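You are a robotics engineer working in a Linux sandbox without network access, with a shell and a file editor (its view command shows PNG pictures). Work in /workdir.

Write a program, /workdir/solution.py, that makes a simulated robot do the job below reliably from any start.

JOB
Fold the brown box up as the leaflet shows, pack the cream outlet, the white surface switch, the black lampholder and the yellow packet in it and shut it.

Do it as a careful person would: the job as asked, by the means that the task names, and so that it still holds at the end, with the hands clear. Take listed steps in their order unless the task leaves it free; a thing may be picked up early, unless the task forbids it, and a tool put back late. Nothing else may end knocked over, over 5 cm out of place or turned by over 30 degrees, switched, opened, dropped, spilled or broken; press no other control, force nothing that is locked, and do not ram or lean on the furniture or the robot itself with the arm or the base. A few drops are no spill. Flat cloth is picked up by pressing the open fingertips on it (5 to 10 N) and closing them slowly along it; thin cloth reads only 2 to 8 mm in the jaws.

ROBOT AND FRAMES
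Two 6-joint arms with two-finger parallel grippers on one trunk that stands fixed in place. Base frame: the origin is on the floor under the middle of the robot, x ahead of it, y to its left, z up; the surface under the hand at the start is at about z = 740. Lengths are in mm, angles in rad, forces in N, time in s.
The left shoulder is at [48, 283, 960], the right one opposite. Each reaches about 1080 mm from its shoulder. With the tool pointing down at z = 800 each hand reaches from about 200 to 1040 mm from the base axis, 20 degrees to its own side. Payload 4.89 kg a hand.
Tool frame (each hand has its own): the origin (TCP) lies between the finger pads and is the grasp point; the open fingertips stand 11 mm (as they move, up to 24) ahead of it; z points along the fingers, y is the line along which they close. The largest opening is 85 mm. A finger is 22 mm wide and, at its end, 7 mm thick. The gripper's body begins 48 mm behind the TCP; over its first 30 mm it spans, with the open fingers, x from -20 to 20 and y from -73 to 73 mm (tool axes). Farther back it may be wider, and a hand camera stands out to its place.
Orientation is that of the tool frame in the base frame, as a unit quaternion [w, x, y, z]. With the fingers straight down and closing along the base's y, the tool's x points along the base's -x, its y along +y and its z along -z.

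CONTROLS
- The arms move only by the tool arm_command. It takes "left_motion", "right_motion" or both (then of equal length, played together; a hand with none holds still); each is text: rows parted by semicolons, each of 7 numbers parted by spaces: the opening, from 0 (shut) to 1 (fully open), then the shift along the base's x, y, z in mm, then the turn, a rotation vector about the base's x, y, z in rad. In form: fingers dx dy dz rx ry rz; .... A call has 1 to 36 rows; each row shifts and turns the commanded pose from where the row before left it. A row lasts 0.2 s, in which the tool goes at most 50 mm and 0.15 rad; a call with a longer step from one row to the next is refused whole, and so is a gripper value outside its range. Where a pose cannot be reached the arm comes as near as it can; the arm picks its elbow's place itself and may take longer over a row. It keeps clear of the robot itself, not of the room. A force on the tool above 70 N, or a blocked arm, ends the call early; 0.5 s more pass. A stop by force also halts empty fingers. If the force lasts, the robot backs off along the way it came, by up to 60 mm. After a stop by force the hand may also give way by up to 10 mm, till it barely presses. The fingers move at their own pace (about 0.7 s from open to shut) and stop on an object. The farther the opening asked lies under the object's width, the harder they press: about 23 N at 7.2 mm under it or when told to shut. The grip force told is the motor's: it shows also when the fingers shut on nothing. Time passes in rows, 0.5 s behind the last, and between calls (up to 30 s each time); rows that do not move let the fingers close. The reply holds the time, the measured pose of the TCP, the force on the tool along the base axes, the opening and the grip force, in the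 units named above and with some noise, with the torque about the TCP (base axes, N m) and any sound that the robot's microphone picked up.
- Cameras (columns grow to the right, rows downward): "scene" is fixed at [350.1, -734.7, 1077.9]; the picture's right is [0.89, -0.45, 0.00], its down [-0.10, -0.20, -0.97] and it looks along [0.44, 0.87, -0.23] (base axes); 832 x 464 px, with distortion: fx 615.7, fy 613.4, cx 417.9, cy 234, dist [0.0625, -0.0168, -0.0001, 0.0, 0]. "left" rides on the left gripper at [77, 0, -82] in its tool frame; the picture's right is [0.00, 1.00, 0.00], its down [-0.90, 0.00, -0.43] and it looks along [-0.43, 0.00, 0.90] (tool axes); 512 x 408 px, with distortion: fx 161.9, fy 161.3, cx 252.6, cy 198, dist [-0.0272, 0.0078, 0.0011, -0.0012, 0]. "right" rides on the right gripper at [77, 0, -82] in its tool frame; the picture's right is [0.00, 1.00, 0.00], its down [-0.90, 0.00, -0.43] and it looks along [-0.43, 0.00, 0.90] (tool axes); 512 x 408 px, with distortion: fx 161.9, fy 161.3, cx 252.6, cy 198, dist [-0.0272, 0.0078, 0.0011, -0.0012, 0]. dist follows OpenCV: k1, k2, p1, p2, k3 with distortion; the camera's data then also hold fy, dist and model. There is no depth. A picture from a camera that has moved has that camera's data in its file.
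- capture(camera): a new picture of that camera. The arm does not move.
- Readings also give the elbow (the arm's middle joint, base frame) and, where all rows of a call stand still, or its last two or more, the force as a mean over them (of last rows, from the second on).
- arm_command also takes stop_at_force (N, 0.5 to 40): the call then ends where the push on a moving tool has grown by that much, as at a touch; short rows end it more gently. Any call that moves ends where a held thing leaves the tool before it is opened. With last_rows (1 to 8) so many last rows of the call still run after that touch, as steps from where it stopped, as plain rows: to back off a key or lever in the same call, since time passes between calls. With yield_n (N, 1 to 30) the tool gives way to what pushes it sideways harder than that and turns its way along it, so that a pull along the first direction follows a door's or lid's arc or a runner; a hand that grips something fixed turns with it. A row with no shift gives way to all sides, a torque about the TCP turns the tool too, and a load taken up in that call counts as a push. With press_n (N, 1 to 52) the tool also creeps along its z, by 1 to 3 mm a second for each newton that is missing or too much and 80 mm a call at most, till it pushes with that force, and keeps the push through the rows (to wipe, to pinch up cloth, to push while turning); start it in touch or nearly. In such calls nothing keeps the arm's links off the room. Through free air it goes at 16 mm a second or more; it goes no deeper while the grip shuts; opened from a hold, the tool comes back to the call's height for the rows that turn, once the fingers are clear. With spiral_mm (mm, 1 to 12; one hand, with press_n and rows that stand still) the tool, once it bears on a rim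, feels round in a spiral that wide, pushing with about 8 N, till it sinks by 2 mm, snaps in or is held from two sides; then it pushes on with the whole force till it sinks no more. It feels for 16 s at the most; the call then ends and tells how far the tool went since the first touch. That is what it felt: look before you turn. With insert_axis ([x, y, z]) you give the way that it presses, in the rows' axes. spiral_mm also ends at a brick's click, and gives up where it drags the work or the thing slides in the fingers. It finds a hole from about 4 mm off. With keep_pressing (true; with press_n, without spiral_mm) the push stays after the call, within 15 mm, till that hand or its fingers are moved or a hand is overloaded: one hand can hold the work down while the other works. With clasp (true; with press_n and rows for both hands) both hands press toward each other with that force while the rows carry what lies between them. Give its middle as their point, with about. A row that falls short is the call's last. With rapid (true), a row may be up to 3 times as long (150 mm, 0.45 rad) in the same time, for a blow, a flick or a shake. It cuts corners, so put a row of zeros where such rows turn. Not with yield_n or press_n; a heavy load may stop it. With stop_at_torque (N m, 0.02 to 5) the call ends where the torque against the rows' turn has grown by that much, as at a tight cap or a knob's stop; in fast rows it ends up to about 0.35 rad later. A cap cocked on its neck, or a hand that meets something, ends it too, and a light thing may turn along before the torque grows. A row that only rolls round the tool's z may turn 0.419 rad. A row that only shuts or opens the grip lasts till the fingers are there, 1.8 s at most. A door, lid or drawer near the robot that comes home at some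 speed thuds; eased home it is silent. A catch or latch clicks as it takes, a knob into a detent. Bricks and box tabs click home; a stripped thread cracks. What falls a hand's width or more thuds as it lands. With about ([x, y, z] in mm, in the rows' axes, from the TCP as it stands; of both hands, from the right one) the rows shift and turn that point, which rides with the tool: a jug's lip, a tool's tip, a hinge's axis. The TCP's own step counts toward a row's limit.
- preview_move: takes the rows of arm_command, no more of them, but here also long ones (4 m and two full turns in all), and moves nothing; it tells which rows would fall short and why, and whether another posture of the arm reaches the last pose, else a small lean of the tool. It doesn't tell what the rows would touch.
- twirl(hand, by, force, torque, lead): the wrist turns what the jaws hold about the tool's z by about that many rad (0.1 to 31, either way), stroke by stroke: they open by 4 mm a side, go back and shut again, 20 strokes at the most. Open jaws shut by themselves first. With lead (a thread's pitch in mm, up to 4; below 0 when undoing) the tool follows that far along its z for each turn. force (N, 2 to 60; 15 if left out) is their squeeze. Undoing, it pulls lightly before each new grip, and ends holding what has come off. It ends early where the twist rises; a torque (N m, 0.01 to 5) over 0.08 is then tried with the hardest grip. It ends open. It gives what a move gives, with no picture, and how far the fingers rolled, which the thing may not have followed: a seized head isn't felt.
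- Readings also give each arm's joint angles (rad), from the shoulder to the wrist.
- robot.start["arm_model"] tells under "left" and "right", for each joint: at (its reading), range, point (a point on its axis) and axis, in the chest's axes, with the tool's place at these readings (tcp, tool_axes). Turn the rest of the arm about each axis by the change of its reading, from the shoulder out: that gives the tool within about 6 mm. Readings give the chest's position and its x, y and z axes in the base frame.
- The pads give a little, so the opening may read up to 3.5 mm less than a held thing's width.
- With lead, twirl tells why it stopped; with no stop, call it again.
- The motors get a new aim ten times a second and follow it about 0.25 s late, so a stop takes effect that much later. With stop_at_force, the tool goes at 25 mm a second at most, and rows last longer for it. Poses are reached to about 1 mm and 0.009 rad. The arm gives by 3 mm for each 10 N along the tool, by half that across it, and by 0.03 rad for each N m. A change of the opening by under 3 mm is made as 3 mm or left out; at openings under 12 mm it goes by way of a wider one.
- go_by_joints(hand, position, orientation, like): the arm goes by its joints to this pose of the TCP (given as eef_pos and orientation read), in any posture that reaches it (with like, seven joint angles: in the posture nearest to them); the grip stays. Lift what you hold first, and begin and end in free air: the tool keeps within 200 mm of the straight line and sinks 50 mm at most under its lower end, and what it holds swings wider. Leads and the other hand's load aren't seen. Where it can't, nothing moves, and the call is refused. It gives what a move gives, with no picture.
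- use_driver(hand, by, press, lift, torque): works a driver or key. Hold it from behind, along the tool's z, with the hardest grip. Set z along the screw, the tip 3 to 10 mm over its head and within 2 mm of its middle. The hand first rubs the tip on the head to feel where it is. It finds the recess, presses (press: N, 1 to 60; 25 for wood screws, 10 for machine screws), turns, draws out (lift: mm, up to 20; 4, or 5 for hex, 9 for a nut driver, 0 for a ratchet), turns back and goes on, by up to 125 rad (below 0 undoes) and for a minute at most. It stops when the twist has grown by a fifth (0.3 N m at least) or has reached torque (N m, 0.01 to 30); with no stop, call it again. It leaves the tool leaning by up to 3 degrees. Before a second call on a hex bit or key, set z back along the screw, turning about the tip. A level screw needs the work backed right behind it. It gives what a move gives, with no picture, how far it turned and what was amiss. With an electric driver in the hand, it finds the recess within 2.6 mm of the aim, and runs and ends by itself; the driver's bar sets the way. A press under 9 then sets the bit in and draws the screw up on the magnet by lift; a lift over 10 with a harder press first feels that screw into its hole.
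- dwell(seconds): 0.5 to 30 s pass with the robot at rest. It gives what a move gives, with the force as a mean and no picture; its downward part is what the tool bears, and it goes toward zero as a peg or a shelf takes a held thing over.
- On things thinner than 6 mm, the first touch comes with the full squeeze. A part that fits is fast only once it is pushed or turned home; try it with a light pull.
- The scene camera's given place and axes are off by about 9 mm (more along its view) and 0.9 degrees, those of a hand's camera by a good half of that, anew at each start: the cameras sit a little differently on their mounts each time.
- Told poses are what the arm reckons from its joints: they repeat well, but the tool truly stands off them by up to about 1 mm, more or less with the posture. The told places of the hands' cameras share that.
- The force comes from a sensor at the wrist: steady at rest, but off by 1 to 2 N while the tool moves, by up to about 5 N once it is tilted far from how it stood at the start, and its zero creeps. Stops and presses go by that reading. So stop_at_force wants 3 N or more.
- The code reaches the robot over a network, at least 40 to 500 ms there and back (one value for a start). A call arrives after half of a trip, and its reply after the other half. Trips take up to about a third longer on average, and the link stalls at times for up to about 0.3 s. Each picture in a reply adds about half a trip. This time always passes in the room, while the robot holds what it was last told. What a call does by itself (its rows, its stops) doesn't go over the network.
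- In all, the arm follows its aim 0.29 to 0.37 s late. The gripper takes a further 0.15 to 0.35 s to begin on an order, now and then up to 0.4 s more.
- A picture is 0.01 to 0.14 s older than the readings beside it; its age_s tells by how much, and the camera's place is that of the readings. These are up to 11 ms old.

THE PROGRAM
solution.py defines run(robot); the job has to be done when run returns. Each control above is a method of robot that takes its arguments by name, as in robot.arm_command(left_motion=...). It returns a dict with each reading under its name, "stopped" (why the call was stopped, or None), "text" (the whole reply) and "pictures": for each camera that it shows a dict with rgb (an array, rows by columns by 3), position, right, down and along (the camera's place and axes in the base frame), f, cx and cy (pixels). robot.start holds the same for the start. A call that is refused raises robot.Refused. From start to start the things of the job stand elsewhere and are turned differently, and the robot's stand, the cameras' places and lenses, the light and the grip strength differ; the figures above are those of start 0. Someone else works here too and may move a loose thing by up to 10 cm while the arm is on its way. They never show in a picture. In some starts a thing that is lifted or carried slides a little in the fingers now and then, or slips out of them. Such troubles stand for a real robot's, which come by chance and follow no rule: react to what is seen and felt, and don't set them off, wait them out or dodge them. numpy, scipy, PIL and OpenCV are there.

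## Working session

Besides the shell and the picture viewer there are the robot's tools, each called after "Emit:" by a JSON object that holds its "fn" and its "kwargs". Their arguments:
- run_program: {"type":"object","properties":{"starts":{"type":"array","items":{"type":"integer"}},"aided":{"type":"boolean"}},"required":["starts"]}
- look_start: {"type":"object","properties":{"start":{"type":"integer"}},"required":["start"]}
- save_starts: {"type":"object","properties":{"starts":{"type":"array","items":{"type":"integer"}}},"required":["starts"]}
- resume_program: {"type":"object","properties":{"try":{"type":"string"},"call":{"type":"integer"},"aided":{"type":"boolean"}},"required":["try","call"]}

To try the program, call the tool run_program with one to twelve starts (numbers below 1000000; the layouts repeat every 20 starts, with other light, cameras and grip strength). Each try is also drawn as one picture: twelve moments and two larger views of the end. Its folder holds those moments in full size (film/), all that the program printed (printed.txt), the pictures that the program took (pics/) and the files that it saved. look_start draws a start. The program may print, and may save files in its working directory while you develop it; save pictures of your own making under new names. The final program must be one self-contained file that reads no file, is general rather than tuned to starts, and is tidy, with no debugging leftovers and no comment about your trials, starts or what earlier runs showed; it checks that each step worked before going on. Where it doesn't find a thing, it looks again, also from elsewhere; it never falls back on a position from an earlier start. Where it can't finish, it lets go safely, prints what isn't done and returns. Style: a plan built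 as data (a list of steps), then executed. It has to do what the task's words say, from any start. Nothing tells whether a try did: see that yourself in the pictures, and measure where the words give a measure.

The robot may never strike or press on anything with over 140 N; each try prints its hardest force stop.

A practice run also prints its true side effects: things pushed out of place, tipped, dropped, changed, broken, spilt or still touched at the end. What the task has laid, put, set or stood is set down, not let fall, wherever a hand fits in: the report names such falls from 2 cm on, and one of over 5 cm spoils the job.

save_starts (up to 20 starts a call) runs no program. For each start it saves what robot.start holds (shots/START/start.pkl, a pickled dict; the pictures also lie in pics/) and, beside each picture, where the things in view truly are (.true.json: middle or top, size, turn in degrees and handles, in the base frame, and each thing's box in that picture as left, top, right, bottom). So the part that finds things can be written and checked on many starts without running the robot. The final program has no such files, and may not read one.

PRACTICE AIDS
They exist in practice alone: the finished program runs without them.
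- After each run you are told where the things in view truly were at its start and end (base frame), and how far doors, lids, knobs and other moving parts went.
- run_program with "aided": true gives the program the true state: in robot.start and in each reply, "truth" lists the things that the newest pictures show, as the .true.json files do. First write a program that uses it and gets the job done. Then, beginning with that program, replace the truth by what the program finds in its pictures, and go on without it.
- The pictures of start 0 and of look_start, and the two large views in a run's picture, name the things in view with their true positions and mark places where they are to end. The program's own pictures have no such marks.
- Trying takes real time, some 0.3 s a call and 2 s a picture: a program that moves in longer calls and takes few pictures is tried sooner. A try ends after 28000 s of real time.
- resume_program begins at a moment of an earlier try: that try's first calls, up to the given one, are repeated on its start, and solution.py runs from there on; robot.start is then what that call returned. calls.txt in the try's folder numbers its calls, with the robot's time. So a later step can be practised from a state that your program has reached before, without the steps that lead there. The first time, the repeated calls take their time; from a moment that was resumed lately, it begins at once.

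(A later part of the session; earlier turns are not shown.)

Emit:
{"fn": "run_program", "kwargs": {"starts": [328,420,431,439,435,423,430,436], "aided": true}}

```text
start 328: the program ran to its end; ended at 1425 s after 660 calls; force stops 0; side effects: none; picture: runs/079_start328/film.png
truly, at the start (base frame, mm): brown box middle [671.0, 130.0, 741.0], turned -100.0 degrees; cream outlet middle [648.0, -156.0, 765.0], turned -49.0 degrees; brown box inside top [672.0, 130.0, 743.0], turned -100.0 degrees; white surface switch middle [708.0, -225.0, 763.0], turned -49.0 degrees; black lampholder middle [569.0, -225.0, 766.0], turned -49.0 degrees; yellow packet middle [629.0, -295.0, 761.0], turned -49.0 degrees; small black board middle [640.0, -223.0, 745.0], turned -49.0 degrees; brown box front wall middle [566.0, 149.0, 741.0], turned to -0.0 degrees (shut 90.0, open 0.0); brown box wall top middle [539.0, 154.0, 741.0], turned to -0.0 degrees (shut 90.0, open 0.0); brown box inner wall middle [512.0, 159.0, 741.0], turned to -0.0 degrees (shut 90.0, open 0.0); brown box right front ear middle [544.0, 35.0, 741.0], turned to -0.0 degrees (shut 90.0, open 0.0); brown box right side middle [650.0, 16.0, 741.0], turned to 0.0 degrees (shut 90.0, open 0.0); brown box left front ear middle [585.0, 264.0, 741.0], turned to -0.0 degrees (shut 90.0, open 0.0); brown box left side middle [691.0, 245.0, 741.0], turned to 0.0 degrees (shut 90.0, open 0.0); white face plate middle [740.0, -595.0, 757.0], turned -90.0 degrees; brown box back wall middle [775.0, 112.0, 741.0], turned to -0.0 degrees (shut 90.0, open 0.0)
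truly, at the end (base frame, mm): brown box middle [541.0, 114.0, 741.0], turned -86.0 degrees; brown box left lid wing middle [537.0, 201.0, 771.0], turned to 90.4 degrees (shut 90.0, open 0.0); brown box right lid wing middle [550.0, 29.0, 771.0], turned to 93.3 degrees (shut 90.0, open 0.0); brown box left side middle [534.0, 206.0, 766.0], turned to 89.2 degrees (shut 90.0, open 0.0); brown box right side middle [549.0, 23.0, 766.0], turned to 89.2 degrees (shut 90.0, open 0.0); brown box left front ear middle [458.0, 171.0, 766.0], turned to 89.6 degrees (shut 90.0, open 0.0); brown box wall top middle [463.0, 108.0, 791.0], turned to 88.6 degrees (shut 90.0, open 0.0); brown box lid middle [547.0, 115.0, 790.0], turned to 90.8 degrees (shut 90.0, open 0.0); brown box lid flap middle [471.0, 109.0, 770.0], turned to 89.2 degrees (shut 90.0, open 0.0); brown box front wall middle [460.0, 108.0, 766.0], turned to 89.4 degrees (shut 90.0, open 0.0); brown box back wall middle [623.0, 121.0, 766.0], turned to 89.4 degrees (shut 90.0, open 0.0); small black board middle [640.0, -223.0, 745.0], turned -49.0 degrees
truly, parts that move: brown box front wall turns from 90 (shut) to 0 (open) degrees: -0 at the start, -0 to 92.1 on the way, 89.4 at the end; brown box wall top turns from 90 (shut) to 0 (open) degrees: -0 at the start, -0.9 to 97.2 on the way, 88.6 at the end; brown box inner wall turns from 90 (shut) to 0 (open) degrees: -0 at the start, -0.5 to 101.5 on the way, 90.5 at the end; brown box right front ear turns from 90 (shut) to 0 (open) degrees: -0 at the start, -0 to 156.5 on the way, 89.6 at the end; brown box right side turns from 90 (shut) to 0 (open) degrees: 0 at the start, 0 to 132.7 on the way, 89.2 at the end; brown box left front ear turns from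 90 (shut) to 0 (open) degrees: -0 at the start, -0.1 to 155 on the way, 89.6 at the end; brown box left side turns from 90 (shut) to 0 (open) degrees: 0 at the start, 0 to 134.1 on the way, 89.2 at the end; brown box back wall turns from 90 (shut) to 0 (open) degrees: -0 at the start, -0 to 90.5 on the way, 89.4 at the end
survey [670.7 130.7 -10.2] err [-0.3  0.7 -0.2] edge 427 board [ 641.  -222.   -49.2]
done: shut the lid

start 420: the program ran to its end; ended at 1528 s after 742 calls; force stops 0; side effects: none; picture: runs/079_start420/film.png
truly, at the start (base frame, mm): brown box middle [719.0, 238.0, 741.0], turned -98.0 degrees; cream outlet middle [730.0, -35.0, 765.0], turned -90.0 degrees; brown box inside top [721.0, 238.0, 743.0], turned -98.0 degrees; white surface switch middle [730.0, -127.0, 763.0], turned -90.0 degrees; black lampholder middle [625.0, -35.0, 766.0], turned -90.0 degrees; yellow packet middle [625.0, -127.0, 761.0], turned -90.0 degrees; brown box left front ear middle [630.0, 368.0, 741.0], turned to -0.0 degrees (shut 90.0, open 0.0); brown box wall top middle [586.0, 258.0, 741.0], turned to -0.0 degrees (shut 90.0, open 0.0); brown box front wall middle [614.0, 254.0, 741.0], turned to -0.0 degrees (shut 90.0, open 0.0); brown box inner wall middle [559.0, 262.0, 741.0], turned to -0.0 degrees (shut 90.0, open 0.0); brown box left side middle [736.0, 353.0, 741.0], turned to 0.0 degrees (shut 90.0, open 0.0); small black board middle [680.0, -80.0, 745.0], turned -90.0 degrees; brown box right front ear middle [596.0, 139.0, 741.0], turned to -0.0 degrees (shut 90.0, open 0.0); brown box left back ear middle [841.0, 337.0, 741.0], turned to 0.0 degrees (shut 90.0, open 0.0); brown box right side middle [702.0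, 123.0, 741.0], turned to 0.0 degrees (shut 90.0, open 0.0); brown box back wall middle [824.0, 222.0, 741.0], turned to -0.0 degrees (shut 90.0, open 0.0)
truly, at the end (base frame, mm): brown box middle [577.0, 218.0, 741.0], turned -90.0 degrees; brown box right lid wing middle [579.0, 131.0, 772.0], turned to 91.0 degrees (shut 90.0, open 0.0); brown box left lid wing middle [580.0, 305.0, 772.0], turned to 90.5 degrees (shut 90.0, open 0.0); brown box right side middle [577.0, 126.0, 766.0], turned to 89.2 degrees (shut 90.0, open 0.0); brown box left side middle [578.0, 310.0, 766.0], turned to 89.2 degrees (shut 90.0, open 0.0); brown box left front ear middle [499.0, 281.0, 766.0], turned to 89.6 degrees (shut 90.0, open 0.0); brown box wall top middle [499.0, 218.0, 791.0], turned to 87.4 degrees (shut 90.0, open 0.0); brown box lid middle [582.0, 218.0, 790.0], turned to 90.2 degrees (shut 90.0, open 0.0); brown box lid flap middle [506.0, 218.0, 770.0], turned to 90.0 degrees (shut 90.0, open 0.0); brown box front wall middle [495.0, 218.0, 766.0], turned to 89.4 degrees (shut 90.0, open 0.0); brown box back wall middle [659.0, 218.0, 766.0], turned to 89.9 degrees (shut 90.0, open 0.0); small black board middle [680.0, -80.0, 745.0], turned -90.0 degrees
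truly, parts that move: brown box left front ear turns from 90 (shut) to 0 (open) degrees: -0 at the start, -0 to 155.5 on the way, 89.6 at the end; brown box wall top turns from 90 (shut) to 0 (open) degrees: -0 at the start, -0 to 97.2 on the way, 87.4 at the end; brown box front wall turns from 90 (shut) to 0 (open) degrees: -0 at the start, -0 to 92.1 on the way, 89.4 at the end; brown box inner wall turns from 90 (shut) to 0 (open) degrees: -0 at the start, -0.1 to 108.8 on the way, 91.8 at the end; brown box left side turns from 90 (shut) to 0 (open) degrees: 0 at the start, 0 to 134.1 on the way, 89.2 at the end; brown box right front ear turns from 90 (shut) to 0 (open) degrees: -0 at the start, -0 to 155 on the way, 89.6 at the end; brown box left back ear turns from 90 (shut) to 0 (open) degrees: 0 at the start, 0 to 156.2 on the way, 89.6 at the end; brown box right side turns from 90 (shut) to 0 (open) degrees: 0 at the start, 0 to 132.9 on the way, 89.2 at the end
survey [718.8 238.1  -8.4] err [-0.2  0.1 -0.4] edge 479 board [679.  -80.   89.6]
done: shut the lid

start 431: the program ran to its end; ended at 1684 s after 720 calls; force stops 0; side effects: none; picture: runs/079_start431/film.png
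truly, at the start (base frame, mm): brown box middle [685.0, 244.0, 741.0], turned 30.0 degrees; cream outlet middle [532.0, -76.0, 765.0], turned 8.0 degrees; brown box inside top [684.0, 245.0, 743.0], turned 30.0 degrees; white surface switch middle [624.0, -64.0, 763.0], turned 8.0 degrees; black lampholder middle [546.0, -180.0, 766.0], turned 8.0 degrees; yellow packet middle [637.0, -168.0, 761.0], turned 8.0 degrees; brown box right side middle [786.0, 302.0, 741.0], turned to 0.0 degrees (shut 90.0, open 0.0); brown box back wall middle [632.0, 336.0, 741.0], turned to -0.0 degrees (shut 90.0, open 0.0); brown box front wall middle [738.0, 152.0, 741.0], turned to -0.0 degrees (shut 90.0, open 0.0); brown box right back ear middle [733.0, 393.0, 741.0], turned to 0.0 degrees (shut 90.0, open 0.0); brown box right front ear middle [839.0, 208.0, 741.0], turned to -0.0 degrees (shut 90.0, open 0.0); brown box wall top middle [752.0, 127.0, 741.0], turned to -0.0 degrees (shut 90.0, open 0.0); brown box left side middle [584.0, 186.0, 741.0], turned to 0.0 degrees (shut 90.0, open 0.0); brown box inner wall middle [765.0, 104.0, 741.0], turned to -0.0 degrees (shut 90.0, open 0.0); brown box left back ear middle [532.0, 278.0, 741.0], turned to 0.0 degrees (shut 90.0, open 0.0); brown box left front ear middle [638.0, 93.0, 741.0], turned to -0.0 degrees (shut 90.0, open 0.0)
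truly, at the end (base frame, mm): brown box middle [555.0, 185.0, 741.0], turned -79.0 degrees; brown box right lid wing middle [575.0, 101.0, 772.0], turned to 92.3 degrees (shut 90.0, open 0.0); brown box left lid wing middle [541.0, 270.0, 772.0], turned to 90.4 degrees (shut 90.0, open 0.0); brown box right side middle [573.0, 95.0, 766.0], turned to 89.2 degrees (shut 90.0, open 0.0); brown box left side middle [537.0, 275.0, 766.0], turned to 89.2 degrees (shut 90.0, open 0.0); brown box wall top middle [478.0, 169.0, 791.0], turned to 89.2 degrees (shut 90.0, open 0.0); brown box lid middle [561.0, 186.0, 791.0], turned to 90.9 degrees (shut 90.0, open 0.0); brown box lid flap middle [486.0, 171.0, 771.0], turned to 89.0 degrees (shut 90.0, open 0.0); brown box left back ear middle [620.0, 263.0, 766.0], turned to 89.5 degrees (shut 90.0, open 0.0); brown box inner wall middle [482.0, 170.0, 766.0], turned to 90.0 degrees (shut 90.0, open 0.0); brown box front wall middle [475.0, 169.0, 766.0], turned to 89.4 degrees (shut 90.0, open 0.0); small black board middle [584.0, -120.0, 745.0], turned 7.0 degrees; brown box back wall middle [636.0, 201.0, 766.0], turned to 89.0 degrees (shut 90.0, open 0.0)
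truly, parts that move: brown box right side turns from 90 (shut) to 0 (open) degrees: 0 at the start, 0 to 133.8 on the way, 89.2 at the end; brown box back wall turns from 90 (shut) to 0 (open) degrees: -0 at the start, -0 to 90.5 on the way, 89 at the end; brown box front wall turns from 90 (shut) to 0 (open) degrees: -0 at the start, -0 to 92.1 on the way, 89.4 at the end; brown box right back ear turns from 90 (shut) to 0 (open) degrees: 0 at the start, 0 to 157.9 on the way, 89.5 at the end; brown box right front ear turns from 90 (shut) to 0 (open) degrees: -0 at the start, -0 to 156.1 on the way, 89.6 at the end; brown box wall top turns from 90 (shut) to 0 (open) degrees: -0 at the start, -0.8 to 96.9 on the way, 89.2 at the end; brown box left side turns from 90 (shut) to 0 (open) degrees: 0 at the start, 0 to 133.7 on the way, 89.2 at the end; brown box inner wall turns from 90 (shut) to 0 (open) degrees: -0 at the start, -1.2 to 108.4 on the way, 90 at the end
survey [685.3 243.7 119.9] err [ 0.7 -0.1 -0.1] edge 427 board [ 586. -120.    8.]
done: shut the lid

start 439: the program ran to its end; ended at 1587 s after 714 calls; force stops 0; side effects: none; picture: runs/079_start439/film.png
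truly, at the start (base frame, mm): brown box middle [603.0, 178.0, 741.0], turned 18.0 degrees; cream outlet middle [555.0, -231.0, 765.0], turned 86.0 degrees; brown box inside top [602.0, 180.0, 743.0], turned 18.0 degrees; white surface switch middle [562.0, -139.0, 763.0], turned 86.0 degrees; black lampholder middle [659.0, -239.0, 766.0], turned 86.0 degrees; yellow packet middle [666.0, -147.0, 761.0], turned 86.0 degrees; brown box front wall middle [636.0, 77.0, 741.0], turned to -0.0 degrees (shut 90.0, open 0.0); brown box left side middle [493.0, 142.0, 741.0], turned to 0.0 degrees (shut 90.0, open 0.0); brown box wall top middle [645.0, 51.0, 741.0], turned to -0.0 degrees (shut 90.0, open 0.0); brown box back wall middle [570.0, 279.0, 741.0], turned to -0.0 degrees (shut 90.0, open 0.0); brown box right side middle [713.0, 214.0, 741.0], turned to 0.0 degrees (shut 90.0, open 0.0); brown box left front ear middle [526.0, 40.0, 741.0], turned to -0.0 degrees (shut 90.0, open 0.0); brown box inner wall middle [653.0, 25.0, 741.0], turned to -0.0 degrees (shut 90.0, open 0.0); brown box right front ear middle [747.0, 112.0, 741.0], turned to -0.0 degrees (shut 90.0, open 0.0); brown box left back ear middle [460.0, 243.0, 741.0], turned to 0.0 degrees (shut 90.0, open 0.0); brown box right back ear middle [680.0, 315.0, 741.0], turned to 0.0 degrees (shut 90.0, open 0.0)
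truly, at the end (base frame, mm): brown box middle [545.0, 128.0, 741.0], turned -80.0 degrees; brown box left lid wing middle [532.0, 214.0, 771.0], turned to 90.0 degrees (shut 90.0, open 0.0); brown box right lid wing middle [562.0, 44.0, 772.0], turned to 92.7 degrees (shut 90.0, open 0.0); brown box left side middle [529.0, 219.0, 766.0], turned to 89.2 degrees (shut 90.0, open 0.0); brown box right side middle [561.0, 38.0, 766.0], turned to 89.2 degrees (shut 90.0, open 0.0); brown box wall top middle [468.0, 114.0, 791.0], turned to 89.1 degrees (shut 90.0, open 0.0); brown box lid middle [550.0, 129.0, 790.0], turned to 90.5 degrees (shut 90.0, open 0.0); brown box lid flap middle [475.0, 116.0, 770.0], turned to 89.6 degrees (shut 90.0, open 0.0); brown box front wall middle [464.0, 114.0, 766.0], turned to 89.4 degrees (shut 90.0, open 0.0); small black board middle [608.0, -190.0, 745.0], turned 86.0 degrees; brown box back wall middle [625.0, 143.0, 766.0], turned to 89.6 degrees (shut 90.0, open 0.0)
truly, parts that move: brown box front wall turns from 90 (shut) to 0 (open) degrees: -0 at the start, -0 to 92.1 on the way, 89.4 at the end; brown box left side turns from 90 (shut) to 0 (open) degrees: 0 at the start, 0 to 134.3 on the way, 89.2 at the end; brown box wall top turns from 90 (shut) to 0 (open) degrees: -0 at the start, -0.5 to 97 on the way, 89.1 at the end; brown box back wall turns from 90 (shut) to 0 (open) degrees: -0 at the start, -0 to 90.5 on the way, 89.6 at the end; brown box right side turns from 90 (shut) to 0 (open) degrees: 0 at the start, 0 to 133 on the way, 89.2 at the end; brown box left front ear turns from 90 (shut) to 0 (open) degrees: -0 at the start, -0.3 to 154.8 on the way, 89.6 at the end; brown box inner wall turns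 from 90 (shut) to 0 (open) degrees: -0 at the start, -1 to 108 on the way, 90.1 at the end; brown box right front ear turns from 90 (shut) to 0 (open) degrees: -0 at the start, -0 to 156.5 on the way, 89.6 at the end
survey [603.1 177.8 108.1] err [ 0.2 -0.5  0. ] edge 427 board [ 608.  -190.   -94.4]
done: shut the lid

start 435: the program ran to its end; ended at 1502 s after 722 calls; force stops 0; side effects: none; picture: runs/079_start435/film.png
truly, at the start (base frame, mm): brown box middle [674.0, 127.0, 741.0], turned -117.0 degrees; cream outlet middle [730.0, -135.0, 765.0], turned -90.0 degrees; brown box inside top [676.0, 126.0, 743.0], turned -117.0 degrees; white surface switch middle [730.0, -227.0, 763.0], turned -90.0 degrees; black lampholder middle [625.0, -135.0, 766.0], turned -90.0 degrees; yellow packet middle [625.0, -227.0, 761.0], turned -90.0 degrees; brown box front wall middle [580.0, 176.0, 741.0], turned to -0.0 degrees (shut 90.0, open 0.0); brown box wall top middle [555.0, 188.0, 741.0], turned to -0.0 degrees (shut 90.0, open 0.0); brown box inner wall middle [530.0, 201.0, 741.0], turned to -0.0 degrees (shut 90.0, open 0.0); brown box left front ear middle [631.0, 279.0, 741.0], turned to -0.0 degrees (shut 90.0, open 0.0); small black board middle [680.0, -180.0, 745.0], turned -90.0 degrees; brown box left side middle [727.0, 231.0, 741.0], turned to 0.0 degrees (shut 90.0, open 0.0); brown box right front ear middle [526.0, 73.0, 741.0], turned to -0.0 degrees (shut 90.0, open 0.0); brown box right side middle [621.0, 24.0, 741.0], turned to 0.0 degrees (shut 90.0, open 0.0); brown box back wall middle [769.0, 79.0, 741.0], turned to -0.0 degrees (shut 90.0, open 0.0); brown box left back ear middle [821.0, 182.0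, 741.0], turned to 0.0 degrees (shut 90.0, open 0.0)
truly, at the end (base frame, mm): brown box middle [595.0, 89.0, 741.0], turned -80.0 degrees; brown box left lid wing middle [582.0, 175.0, 771.0], turned to 90.2 degrees (shut 90.0, open 0.0); brown box right lid wing middle [611.0, 4.0, 771.0], turned to 92.6 degrees (shut 90.0, open 0.0); brown box right side middle [610.0, -2.0, 766.0], turned to 89.2 degrees (shut 90.0, open 0.0); brown box left side middle [579.0, 179.0, 766.0], turned to 89.2 degrees (shut 90.0, open 0.0); brown box wall top middle [517.0, 76.0, 791.0], turned to 88.9 degrees (shut 90.0, open 0.0); brown box lid middle [600.0, 89.0, 790.0], turned to 90.5 degrees (shut 90.0, open 0.0); brown box lid flap middle [524.0, 77.0, 770.0], turned to 89.6 degrees (shut 90.0, open 0.0); brown box front wall middle [514.0, 75.0, 766.0], turned to 89.4 degrees (shut 90.0, open 0.0); small black board middle [680.0, -180.0, 745.0], turned -90.0 degrees; brown box back wall middle [675.0, 102.0, 766.0], turned to 89.6 degrees (shut 90.0, open 0.0)
truly, parts that move: brown box front wall turns from 90 (shut) to 0 (open) degrees: -0 at the start, -0 to 92 on the way, 89.4 at the end; brown box wall top turns from 90 (shut) to 0 (open) degrees: -0 at the start, -0 to 97.3 on the way, 88.9 at the end; brown box inner wall turns from 90 (shut) to 0 (open) degrees: -0 at the start, -0 to 108.3 on the way, 90.3 at the end; brown box left front ear turns from 90 (shut) to 0 (open) degrees: -0 at the start, -0.6 to 156.1 on the way, 89.6 at the end; brown box left side turns from 90 (shut) to 0 (open) degrees: 0 at the start, 0 to 134.5 on the way, 89.2 at the end; brown box right front ear turns from 90 (shut) to 0 (open) degrees: -0 at the start, -0 to 154.9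 on the way, 89.6 at the end; brown box right side turns from 90 (shut) to 0 (open) degrees: 0 at the start, 0 to 132.2 on the way, 89.2 at the end; brown box back wall turns from 90 (shut) to 0 (open) degrees: -0 at the start, -0 to 90.5 on the way, 89.6 at the end
survey [673.9 127.2 -27.1] err [-0.1  0.2 -0.1] edge 475 board [ 679.  -180.    90.8]
pack the cream outlet: the cream outlet has slipped out of the jaws
done: shut the lid

start 423: the program ran to its end; ended at 1446 s after 688 calls; force stops 0; side effects: none; picture: runs/079_start423/film.png
truly, at the start (base frame, mm): brown box middle [683.0, 256.0, 741.0], turned -106.0 degrees; cream outlet middle [698.0, -27.0, 765.0], turned -21.0 degrees; brown box inside top [684.0, 255.0, 743.0], turned -106.0 degrees; white surface switch middle [784.0, -59.0, 763.0], turned -21.0 degrees; black lampholder middle [660.0, -125.0, 766.0], turned -21.0 degrees; yellow packet middle [746.0, -157.0, 761.0], turned -21.0 degrees; brown box left front ear middle [612.0, 397.0, 741.0], turned to -0.0 degrees (shut 90.0, open 0.0); brown box front wall middle [581.0, 285.0, 741.0], turned to -0.0 degrees (shut 90.0, open 0.0); brown box wall top middle [554.0, 293.0, 741.0], turned to -0.0 degrees (shut 90.0, open 0.0); brown box inner wall middle [528.0, 301.0, 741.0], turned to -0.0 degrees (shut 90.0, open 0.0); brown box left side middle [715.0, 367.0, 741.0], turned to 0.0 degrees (shut 90.0, open 0.0); brown box right front ear middle [547.0, 174.0, 741.0], turned to -0.0 degrees (shut 90.0, open 0.0); brown box right side middle [650.0, 144.0, 741.0], turned to 0.0 degrees (shut 90.0, open 0.0); brown box left back ear middle [817.0, 337.0, 741.0], turned to 0.0 degrees (shut 90.0, open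 0.0); brown box back wall middle [785.0, 226.0, 741.0], turned to -0.0 degrees (shut 90.0, open 0.0); brown box right back ear middle [751.0, 114.0, 741.0], turned to 0.0 degrees (shut 90.0, open 0.0)
truly, at the end (base frame, mm): brown box middle [582.0, 159.0, 741.0], turned -82.0 degrees; brown box left lid wing middle [572.0, 246.0, 771.0], turned to 89.9 degrees (shut 90.0, open 0.0); brown box right lid wing middle [596.0, 74.0, 771.0], turned to 90.6 degrees (shut 90.0, open 0.0); brown box left side middle [569.0, 250.0, 766.0], turned to 89.2 degrees (shut 90.0, open 0.0); brown box right side middle [595.0, 68.0, 766.0], turned to 89.2 degrees (shut 90.0, open 0.0); brown box wall top middle [504.0, 149.0, 791.0], turned to 88.7 degrees (shut 90.0, open 0.0); brown box lid middle [587.0, 160.0, 790.0], turned to 90.4 degrees (shut 90.0, open 0.0); brown box lid flap middle [511.0, 150.0, 770.0], turned to 89.7 degrees (shut 90.0, open 0.0); brown box front wall middle [501.0, 148.0, 766.0], turned to 89.4 degrees (shut 90.0, open 0.0); brown box back wall middle [663.0, 171.0, 766.0], turned to 89.7 degrees (shut 90.0, open 0.0); small black board middle [722.0, -89.0, 745.0], turned -21.0 degrees
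truly, parts that move: brown box left front ear turns from 90 (shut) to 0 (open) degrees: -0 at the start, -2.1 to 154.8 on the way, 89.6 at the end; brown box front wall turns from 90 (shut) to 0 (open) degrees: -0 at the start, -0 to 91.4 on the way, 89.4 at the end; brown box wall top turns from 90 (shut) to 0 (open) degrees: -0 at the start, -0 to 97.2 on the way, 88.7 at the end; brown box inner wall turns from 90 (shut) to 0 (open) degrees: -0 at the start, -0 to 108.7 on the way, 90.4 at the end; brown box left side turns from 90 (shut) to 0 (open) degrees: 0 at the start, 0 to 135.4 on the way, 89.2 at the end; brown box right front ear turns from 90 (shut) to 0 (open) degrees: -0 at the start, -0 to 154.8 on the way, 89.6 at the end; brown box right side turns from 90 (shut) to 0 (open) degrees: 0 at the start, 0 to 131.2 on the way, 89.2 at the end; brown box left back ear turns from 90 (shut) to 0 (open) degrees: 0 at the start, -2.1 to 154.8 on the way, 89.6 at the end
survey [681.7 255.6 -16.4] err [-1.3 -0.4 -0.4] edge 475 board [720. -89. -20.]
done: shut the lid

start 430: the program ran to its end; ended at 1767 s after 709 calls; force stops 0; side effects: none; picture: runs/079_start430/film.png
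truly, at the start (base frame, mm): brown box middle [678.0, 210.0, 741.0], turned -88.0 degrees; cream outlet middle [756.0, -19.0, 765.0], turned -80.0 degrees; brown box inside top [680.0, 210.0, 743.0], turned -88.0 degrees; white surface switch middle [773.0, -109.0, 763.0], turned -80.0 degrees; black lampholder middle [653.0, -37.0, 766.0], turned -80.0 degrees; yellow packet middle [669.0, -128.0, 761.0], turned -80.0 degrees; small black board middle [715.0, -72.0, 745.0], turned -80.0 degrees; brown box left front ear middle [566.0, 321.0, 741.0], turned to -0.0 degrees (shut 90.0, open 0.0); brown box front wall middle [572.0, 205.0, 741.0], turned to -0.0 degrees (shut 90.0, open 0.0); brown box wall top middle [544.0, 204.0, 741.0], turned to -0.0 degrees (shut 90.0, open 0.0); brown box inner wall middle [516.0, 203.0, 741.0], turned to -0.0 degrees (shut 90.0, open 0.0); brown box left side middle [673.0, 326.0, 741.0], turned to 0.0 degrees (shut 90.0, open 0.0); brown box right front ear middle [575.0, 89.0, 741.0], turned to -0.0 degrees (shut 90.0, open 0.0); brown box right side middle [683.0, 94.0, 741.0], turned to 0.0 degrees (shut 90.0, open 0.0); brown box left back ear middle [779.0, 330.0, 741.0], turned to 0.0 degrees (shut 90.0, open 0.0); brown box back wall middle [784.0, 214.0, 741.0], turned to -0.0 degrees (shut 90.0, open 0.0)
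truly, at the end (base frame, mm): brown box right lid wing middle [612.0, 87.0, 771.0], turned to 90.5 degrees (shut 90.0, open 0.0); brown box left lid wing middle [586.0, 258.0, 771.0], turned to 90.3 degrees (shut 90.0, open 0.0); brown box right side middle [611.0, 81.0, 766.0], turned to 89.2 degrees (shut 90.0, open 0.0); brown box left side middle [583.0, 263.0, 766.0], turned to 89.2 degrees (shut 90.0, open 0.0); brown box wall top middle [519.0, 161.0, 791.0], turned to 89.0 degrees (shut 90.0, open 0.0); brown box lid middle [602.0, 173.0, 790.0], turned to 90.5 degrees (shut 90.0, open 0.0); brown box lid flap middle [526.0, 162.0, 769.0], turned to 89.7 degrees (shut 90.0, open 0.0); brown box front wall middle [516.0, 160.0, 766.0], turned to 89.4 degrees (shut 90.0, open 0.0); small black board middle [715.0, -72.0, 745.0], turned -80.0 degrees; brown box back wall middle [678.0, 184.0, 766.0], turned to 89.9 degrees (shut 90.0, open 0.0)
truly, parts that move: brown box left front ear turns from 90 (shut) to 0 (open) degrees: -0 at the start, -0 to 155.8 on the way, 89.6 at the end; brown box front wall turns from 90 (shut) to 0 (open) degrees: -0 at the start, -0 to 92.3 on the way, 89.4 at the end; brown box wall top turns from 90 (shut) to 0 (open) degrees: -0 at the start, -1.4 to 97.1 on the way, 89 at the end; brown box inner wall turns from 90 (shut) to 0 (open) degrees: -0 at the start, -2 to 109.3 on the way, 90.2 at the end; brown box left side turns from 90 (shut) to 0 (open) degrees: 0 at the start, 0 to 133.3 on the way, 89.2 at the end; brown box right front ear turns from 90 (shut) to 0 (open) degrees: -0 at the start, -0 to 157 on the way, 89.6 at the end; brown box right side turns from 90 (shut) to 0 (open) degrees: 0 at the start, 0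 to 132.6 on the way, 89.2 at the end; brown box left back ear turns from 90 (shut) to 0 (open) degrees: 0 at the start, 0 to 156.6 on the way, 89.6 at the end
survey [678.2 209.2   2.4] err [ 0.2 -0.8  0.4] edge 479 board [714. -73. -80.]
done: shut the lid

start 436: the program ran to its end; ended at 1534 s after 721 calls; force stops 0; side effects: none; picture: runs/079_start436/film.png
truly, at the start (base frame, mm): brown box middle [526.0, 266.0, 741.0], turned -98.0 degrees; cream outlet middle [453.0, -52.0, 765.0], turned 86.0 degrees; brown box inside top [528.0, 266.0, 743.0], turned -98.0 degrees; white surface switch middle [459.0, 39.0, 763.0], turned 86.0 degrees; black lampholder middle [557.0, -60.0, 766.0], turned 86.0 degrees; yellow packet middle [564.0, 32.0, 761.0], turned 86.0 degrees; small black board middle [506.0, -11.0, 745.0], turned 86.0 degrees; card box leaflet middle [753.0, -126.0, 873.0], turned -96.0 degrees; brown box left front ear middle [436.0, 396.0, 741.0], turned to -0.0 degrees (shut 90.0, open 0.0); brown box left side middle [543.0, 381.0, 741.0], turned to 0.0 degrees (shut 90.0, open 0.0); brown box right back ear middle [614.0, 136.0, 741.0], turned to 0.0 degrees (shut 90.0, open 0.0); brown box right side middle [509.0, 151.0, 741.0], turned to 0.0 degrees (shut 90.0, open 0.0); brown box front wall middle [421.0, 281.0, 741.0], turned to -0.0 degrees (shut 90.0, open 0.0); brown box wall top middle [393.0, 285.0, 741.0], turned to -0.0 degrees (shut 90.0, open 0.0); brown box inner wall middle [366.0, 289.0, 741.0], turned to -0.0 degrees (shut 90.0, open 0.0); brown box right lid wing middle [719.0, 131.0, 741.0], turned to 0.0 degrees (shut 90.0, open 0.0)
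truly, at the end (base frame, mm): brown box middle [531.0, 278.0, 741.0], turned -100.0 degrees; brown box left lid wing middle [548.0, 364.0, 772.0], turned to 90.1 degrees (shut 90.0, open 0.0); brown box right lid wing middle [518.0, 193.0, 772.0], turned to 92.8 degrees (shut 90.0, open 0.0); brown box left side middle [547.0, 369.0, 766.0], turned to 89.2 degrees (shut 90.0, open 0.0); brown box right side middle [515.0, 188.0, 766.0], turned to 89.2 degrees (shut 90.0, open 0.0); brown box wall top middle [453.0, 292.0, 791.0], turned to 88.9 degrees (shut 90.0, open 0.0); brown box lid middle [536.0, 277.0, 790.0], turned to 90.5 degrees (shut 90.0, open 0.0); brown box lid flap middle [461.0, 291.0, 770.0], turned to 89.6 degrees (shut 90.0, open 0.0); brown box front wall middle [450.0, 293.0, 766.0], turned to 89.4 degrees (shut 90.0, open 0.0); small black board middle [506.0, -11.0, 745.0], turned 86.0 degrees; brown box back wall middle [611.0, 264.0, 766.0], turned to 89.6 degrees (shut 90.0, open 0.0); blue work t-shirt middle [823.0, 574.0, 790.0], its own corners (two of the hem, then the upper outer ends) [[922.0, 531.0, 746.0], [890.0, 549.0, 745.0], [921.0, 614.0, 774.0], [920.0, 599.0, 748.0]], the middle of its top edge [765.0, 596.0, 822.0], 12% lying open; grey wash crate middle [820.0, 580.0, 785.0], turned -90.0 degrees; card box leaflet middle [753.0, -126.0, 873.0], turned -96.0 degrees
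truly, parts that move: brown box left front ear turns from 90 (shut) to 0 (open) degrees: -0 at the start, -0.3 to 158.2 on the way, 89.6 at the end; brown box left side turns from 90 (shut) to 0 (open) degrees: 0 at the start, 0 to 134.3 on the way, 89.2 at the end; brown box right back ear turns from 90 (shut) to 0 (open) degrees: 0 at the start, 0 to 158.7 on the way, 89.6 at the end; brown box right side turns from 90 (shut) to 0 (open) degrees: 0 at the start, 0 to 132.4 on the way, 89.2 at the end; brown box front wall turns from 90 (shut) to 0 (open) degrees: -0 at the start, -0 to 92.1 on the way, 89.4 at the end; brown box wall top turns from 90 (shut) to 0 (open) degrees: -0 at the start, -0 to 97.4 on the way, 88.9 at the end; brown box inner wall turns from 90 (shut) to 0 (open) degrees: -0 at the start, -0 to 108.4 on the way, 90.3 at the end; brown box right lid wing turns from 90 (shut) to 0 (open) degrees: 0 at the start, 0 to 155.4 on the way, 92.8 at the end
survey [525.7 265.9  -8.3] err [-0.3  0.2 -0.3] edge 279 board [508.  -13.  -93.2]
done: shut the lid
```

```bash
cd /workdir && cp -r src my/src_v079 && for d in runs/079*; do echo $d $(grep -c "^\[" $d/trace.txt) $(grep "^\[" $d/trace.txt | awk '{printf "%s ", $6}') ; grep "^##" $d/trace.txt | grep -v done: ; done; python dev/armarm.py 079 2>&1 | tail -12
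```

```text
runs/079_start328 17 2 2 -29 16 13 13 0 24 15 21 21 22 21 21 21 21 21
runs/079_start420 17 13 15 -49 25 12 21 -94 -1 -27 -13 -9 11 14 14 14 14 14
runs/079_start423 17 6 8 -24 22 10 28 -100 14 -5 6 9 9 9 9 9 9 9
runs/079_start430 17 7 5 4 2 -17 25 -83 -13 -36 -23 -13 15 17 17 17 17 17
runs/079_start431 17 -264 13 14 15 7 7 7 21 5 0 20 14 25 25 25 25 25
runs/079_start435 17 -1 -1 -2 23 13 29 -92 18 10 17 17 16 19 19 19 19 19
## pack the cream outlet: the cream outlet has slipped out of the jaws
runs/079_start436 17 6 8 -37 20 -58 -22 -140 -7 3 2 -42 -127 6 6 6 6 6
runs/079_start439 17 -228 19 18 16 16 14 -65 19 1 14 6 16 15 15 15 15 15
/workdir/dev/armarm.py:6: RuntimeWarning: invalid value encountered in arcsin
  d=W3[:2]-B[:2]; a=np.arctan2(d[1],d[0])+s*np.arcsin(127/np.linalg.norm(d)); u=np.array([np.cos(a),np.sin(a),0]); n=s*np.array([np.sin(a),-np.cos(a),0])
079_start328 4:13w3/w2 5:29w3/w2 7:25cam/w3 8:16cam/body 
079_start420 4:28w3/w2 7:25cam/w3 
079_start423 7:26cam/w3 8:20cam/body 
079_start430 4:22w3/w2 7:26cam/w3 
079_start431 -1:-53upper/w1 0:18link/w3 4:11w3/w2 5:26w3/w2 7:25cam/w3 8:25cam/body 
079_start435 7:25cam/w3 8:18cam/body 
079_start436 4:27w3/w2 7:25cam/w3 8:18cam/body 
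079_start439 4:19w3/w2 7:26cam/w3 8:18cam/body 
```

View /workdir/runs/079_start430/film.png

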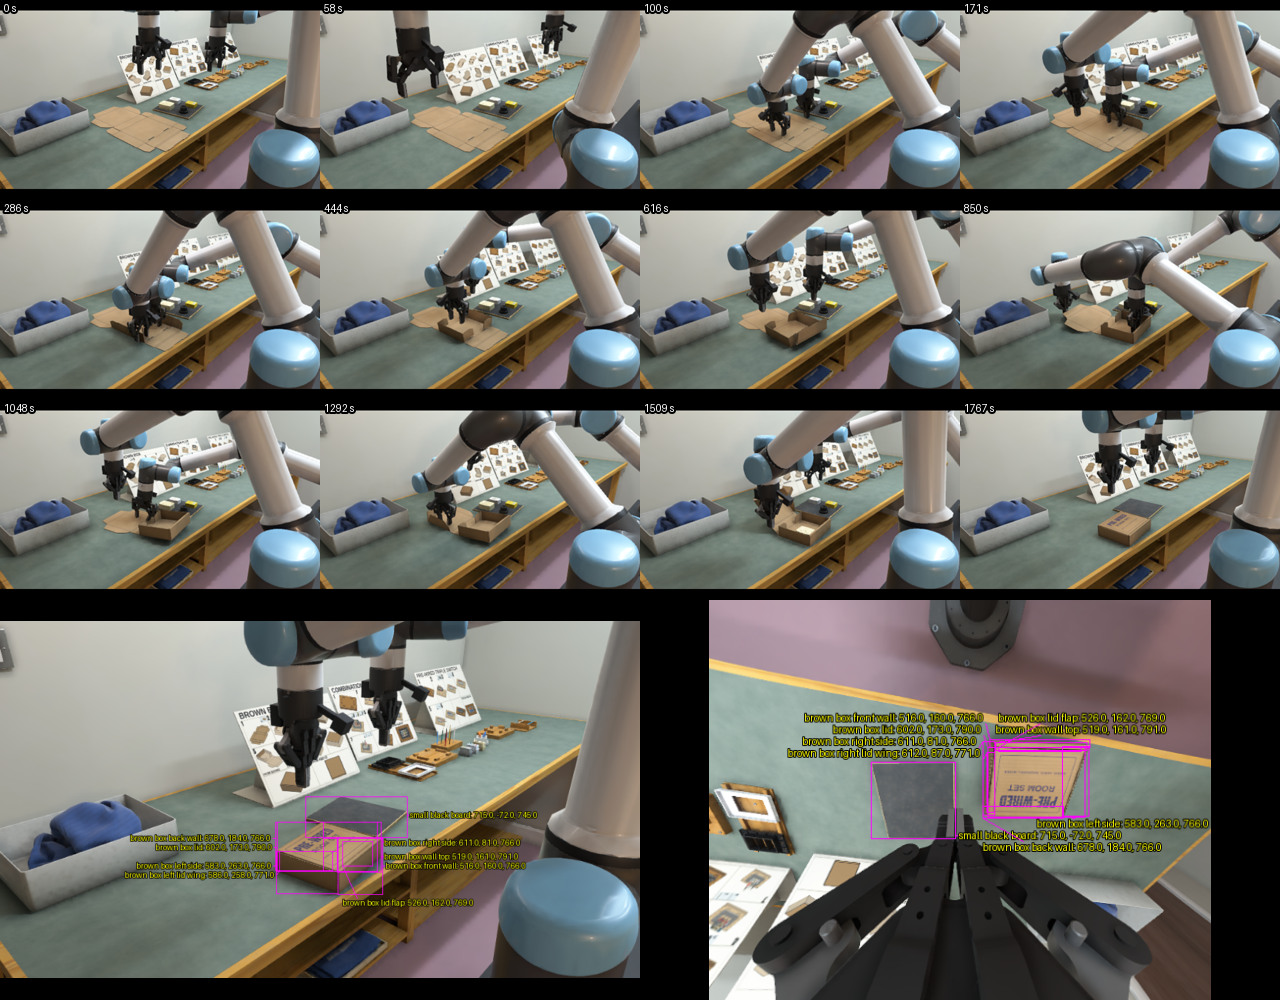

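```bash
cd /workdir && for f in $(grep -l "left the tool" runs/0[4-7]*/trace.txt); do if grep -q "slipped" $f; then echo "== $f"; grep -B3 "slipped out" $f | cut -c1-170; fi; done 2>/dev/null | head -80; grep -l "slipped out" runs/*/trace.txt | tr '\n' ' '
```

```text
runs/066_start217/trace.txt runs/067_start319/trace.txt runs/078_start405/trace.txt runs/079_start435/trace.txt 
```

```bash
cd /workdir; for f in runs/066_start217 runs/067_start319 runs/078_start405 runs/079_start435; do echo == $f; grep -B4 -A7 "slipped out" $f/trace.txt | cut -c1-170; done
```

```text
== runs/066_start217
108 177s  r(-122,-354,80.0 r27 l0,0 w56) f[1,1,0]  
109 180s stop_at_force r(-123,-355,19.1 r27 l0,-0 w56) f[0,1,0]  
110 182s  r(-122,-355,19.1 r27 l0,0 w40) f[1,1,1]  
111 184s  r(-123,-355,78.2 r27 l-0,1 w37) f[1,1,0]  STOP
## pack the yellow packet: the yellow packet has slipped out of the jaws
112 185s  r(-123,-355,80.3 r27 l-0,0 w37) f[1,1,-1]  
113 188s  r(40,-37,80.0 r-0 l0,0 w85) f[1,2,0]  
  115 at [593.7 175.7  12.8] moved [0.3 0.  0. ] err [ 0.  -0.3  0.1]  c0.002 0s
  116 spot yello none
117 191s  r(-0,-191,130.7 r0 l0,-0 w85) f[0,2,0]  
118 192s  r(-0,-191,149.4 r0 l0,-0 w85) f[0,1,0]  
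119 194s  r(-63,-295,150.4 r-13 l-0,0 w85) f[0,2,0]  
== runs/067_start319
549 1390s stop_at_force r(-37,-388,23.6 r-10 l0,0 w72) f[0,0,0]  
550 1393s  r(-37,-388,23.5 r-10 l0,0 w55) f[0,0,0]  
551 1395s  r(-37,-387,83.8 r-10 l0,-0 w55) f[0,0,-1]  
552 1398s  r(-28,-103,83.8 r-3 l-0,-0 w48) f[0,0,0]  STOP
## pack the cream outlet: the cream outlet has slipped out of the jaws
553 1400s  r(-24,32,80.2 r-0 l0,0 w85) f[0,0,0]  
  555 at [552.  156.    5.8] moved [ 0.  -1.3 -0. ] err [ 0.3 -2.  -0. ]  c0.000 1s
  556 spot cream none
557 1405s  r(0,-191,129.5 r-0 l-0,-0 w85) f[0,0,0]  
558 1406s  r(0,-191,150.1 r-0 l0,0 w85) f[0,0,-1]  
559 1408s  r(52,-354,150.1 r-6 l-0,-0 w85) f[0,0,0]  
  560 spot cream [539.6  -6.   14.    4. ] err [-0.4 -1.  -0. ]
--
564 1415s  r(-29,-162,80.0 r-1 l-0,-0 w72) f[0,0,0]  
565 1419s stop_at_force r(-29,-162,14.0 r-1 l-0,-0 w72) f[0,0,0]  
566 1422s  r(-29,-162,13.5 r-1 l-0,-0 w55) f[0,0,-1]  
567 1423s  r(-29,-162,84.2 r-1 l-0,-0 w48) f[0,0,0]  STOP
## pack the cream outlet: the cream outlet has slipped out of the jaws
568 1426s  r(-24,32,80.1 r-0 l0,-0 w85) f[0,0,0]  
  570 at [551.4 157.2   5.8] moved [-0.5 -0.1 -0. ] err [-0.2 -0.8 -0. ]  c0.000 1s
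  571 spot cream none
572 1430s  r(-0,-190,129.6 r0 l-0,0 w85) f[0,0,0]  
573 1432s  r(0,-190,150.5 r0 l-0,0 w85) f[0,0,0]  
574 1434s  r(51,-354,150.4 r-6 l0,-0 w85) f[0,0,0]  
  575 spot cream [539.7  -6.7  14.    1.4] err [ 0.7 -0.7  0.4]
== runs/078_start405
551 1270s  r(173,-314,79.7 r28 l0,0 w58) f[0,1,1]  
552 1273s stop_at_force r(173,-314,22.5 r28 l0,0 w58) f[1,1,1]  
553 1275s  r(173,-315,22.2 r28 l0,0 w41) f[1,1,1]  
554 1277s  r(173,-315,82.5 r28 l0,0 w32) f[0,1,1]  STOP
## pack the white surface switch: the white surface switch has slipped out of the jaws
555 1280s  r(-28,-40,79.9 r0 l0,0 w85) f[1,1,1]  
  557 at [563.6 268.7 -22.1] moved [-0.6  0.7 -0.1] err [-1.   1.3  0. ]  c0.000 1s
  558 spot white none
559 1284s  r(0,-191,129.7 r0 l0,0 w85) f[1,1,1]  
560 1285s  r(1,-190,150.6 r0 l0,0 w85) f[1,1,1]  
561 1287s  r(214,-292,149.5 r22 l0,-0 w85) f[1,1,1]  
  562 spot white [587.9 -89.2  22.    4.3] err [-1.1  0.8 -0.7]
== runs/079_start435
538 1197s stop_at_force r(96,-242,24.1 r-9 l-0,0 w72) f[0,1,1]  
539 1199s  r(96,-243,23.2 r-9 l-0,0 w55) f[0,0,0]  
540 1200s  r(96,-243,83.8 r-9 l-0,0 w55) f[-1,1,0]  
541 1203s  r(20,-70,83.9 r-3 l-0,0 w48) f[0,1,1]  STOP
## pack the cream outlet: the cream outlet has slipped out of the jaws
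542 1204s  r(-24,32,80.0 r-0 l-0,-0 w85) f[0,1,0]  
  544 at [593.8  89.3   9.5] moved [-1.6  1.9  0.2] err [-1.4 -0.1  0.3] Rf98/90 c0.000 1s
  545 spot cream none
546 1208s  r(0,-190,129.8 r-0 l-0,-0 w85) f[0,1,1]  
547 1209s  r(0,-190,150.5 r-0 l-0,-0 w85) f[0,1,0]  
548 1210s  r(69,-282,149.1 r-9 l0,0 w85) f[0,2,0]  
  549 spot cream [679.9 -27.6  14.3  19.7] err [-1.1 -1.6 -0.3]
```

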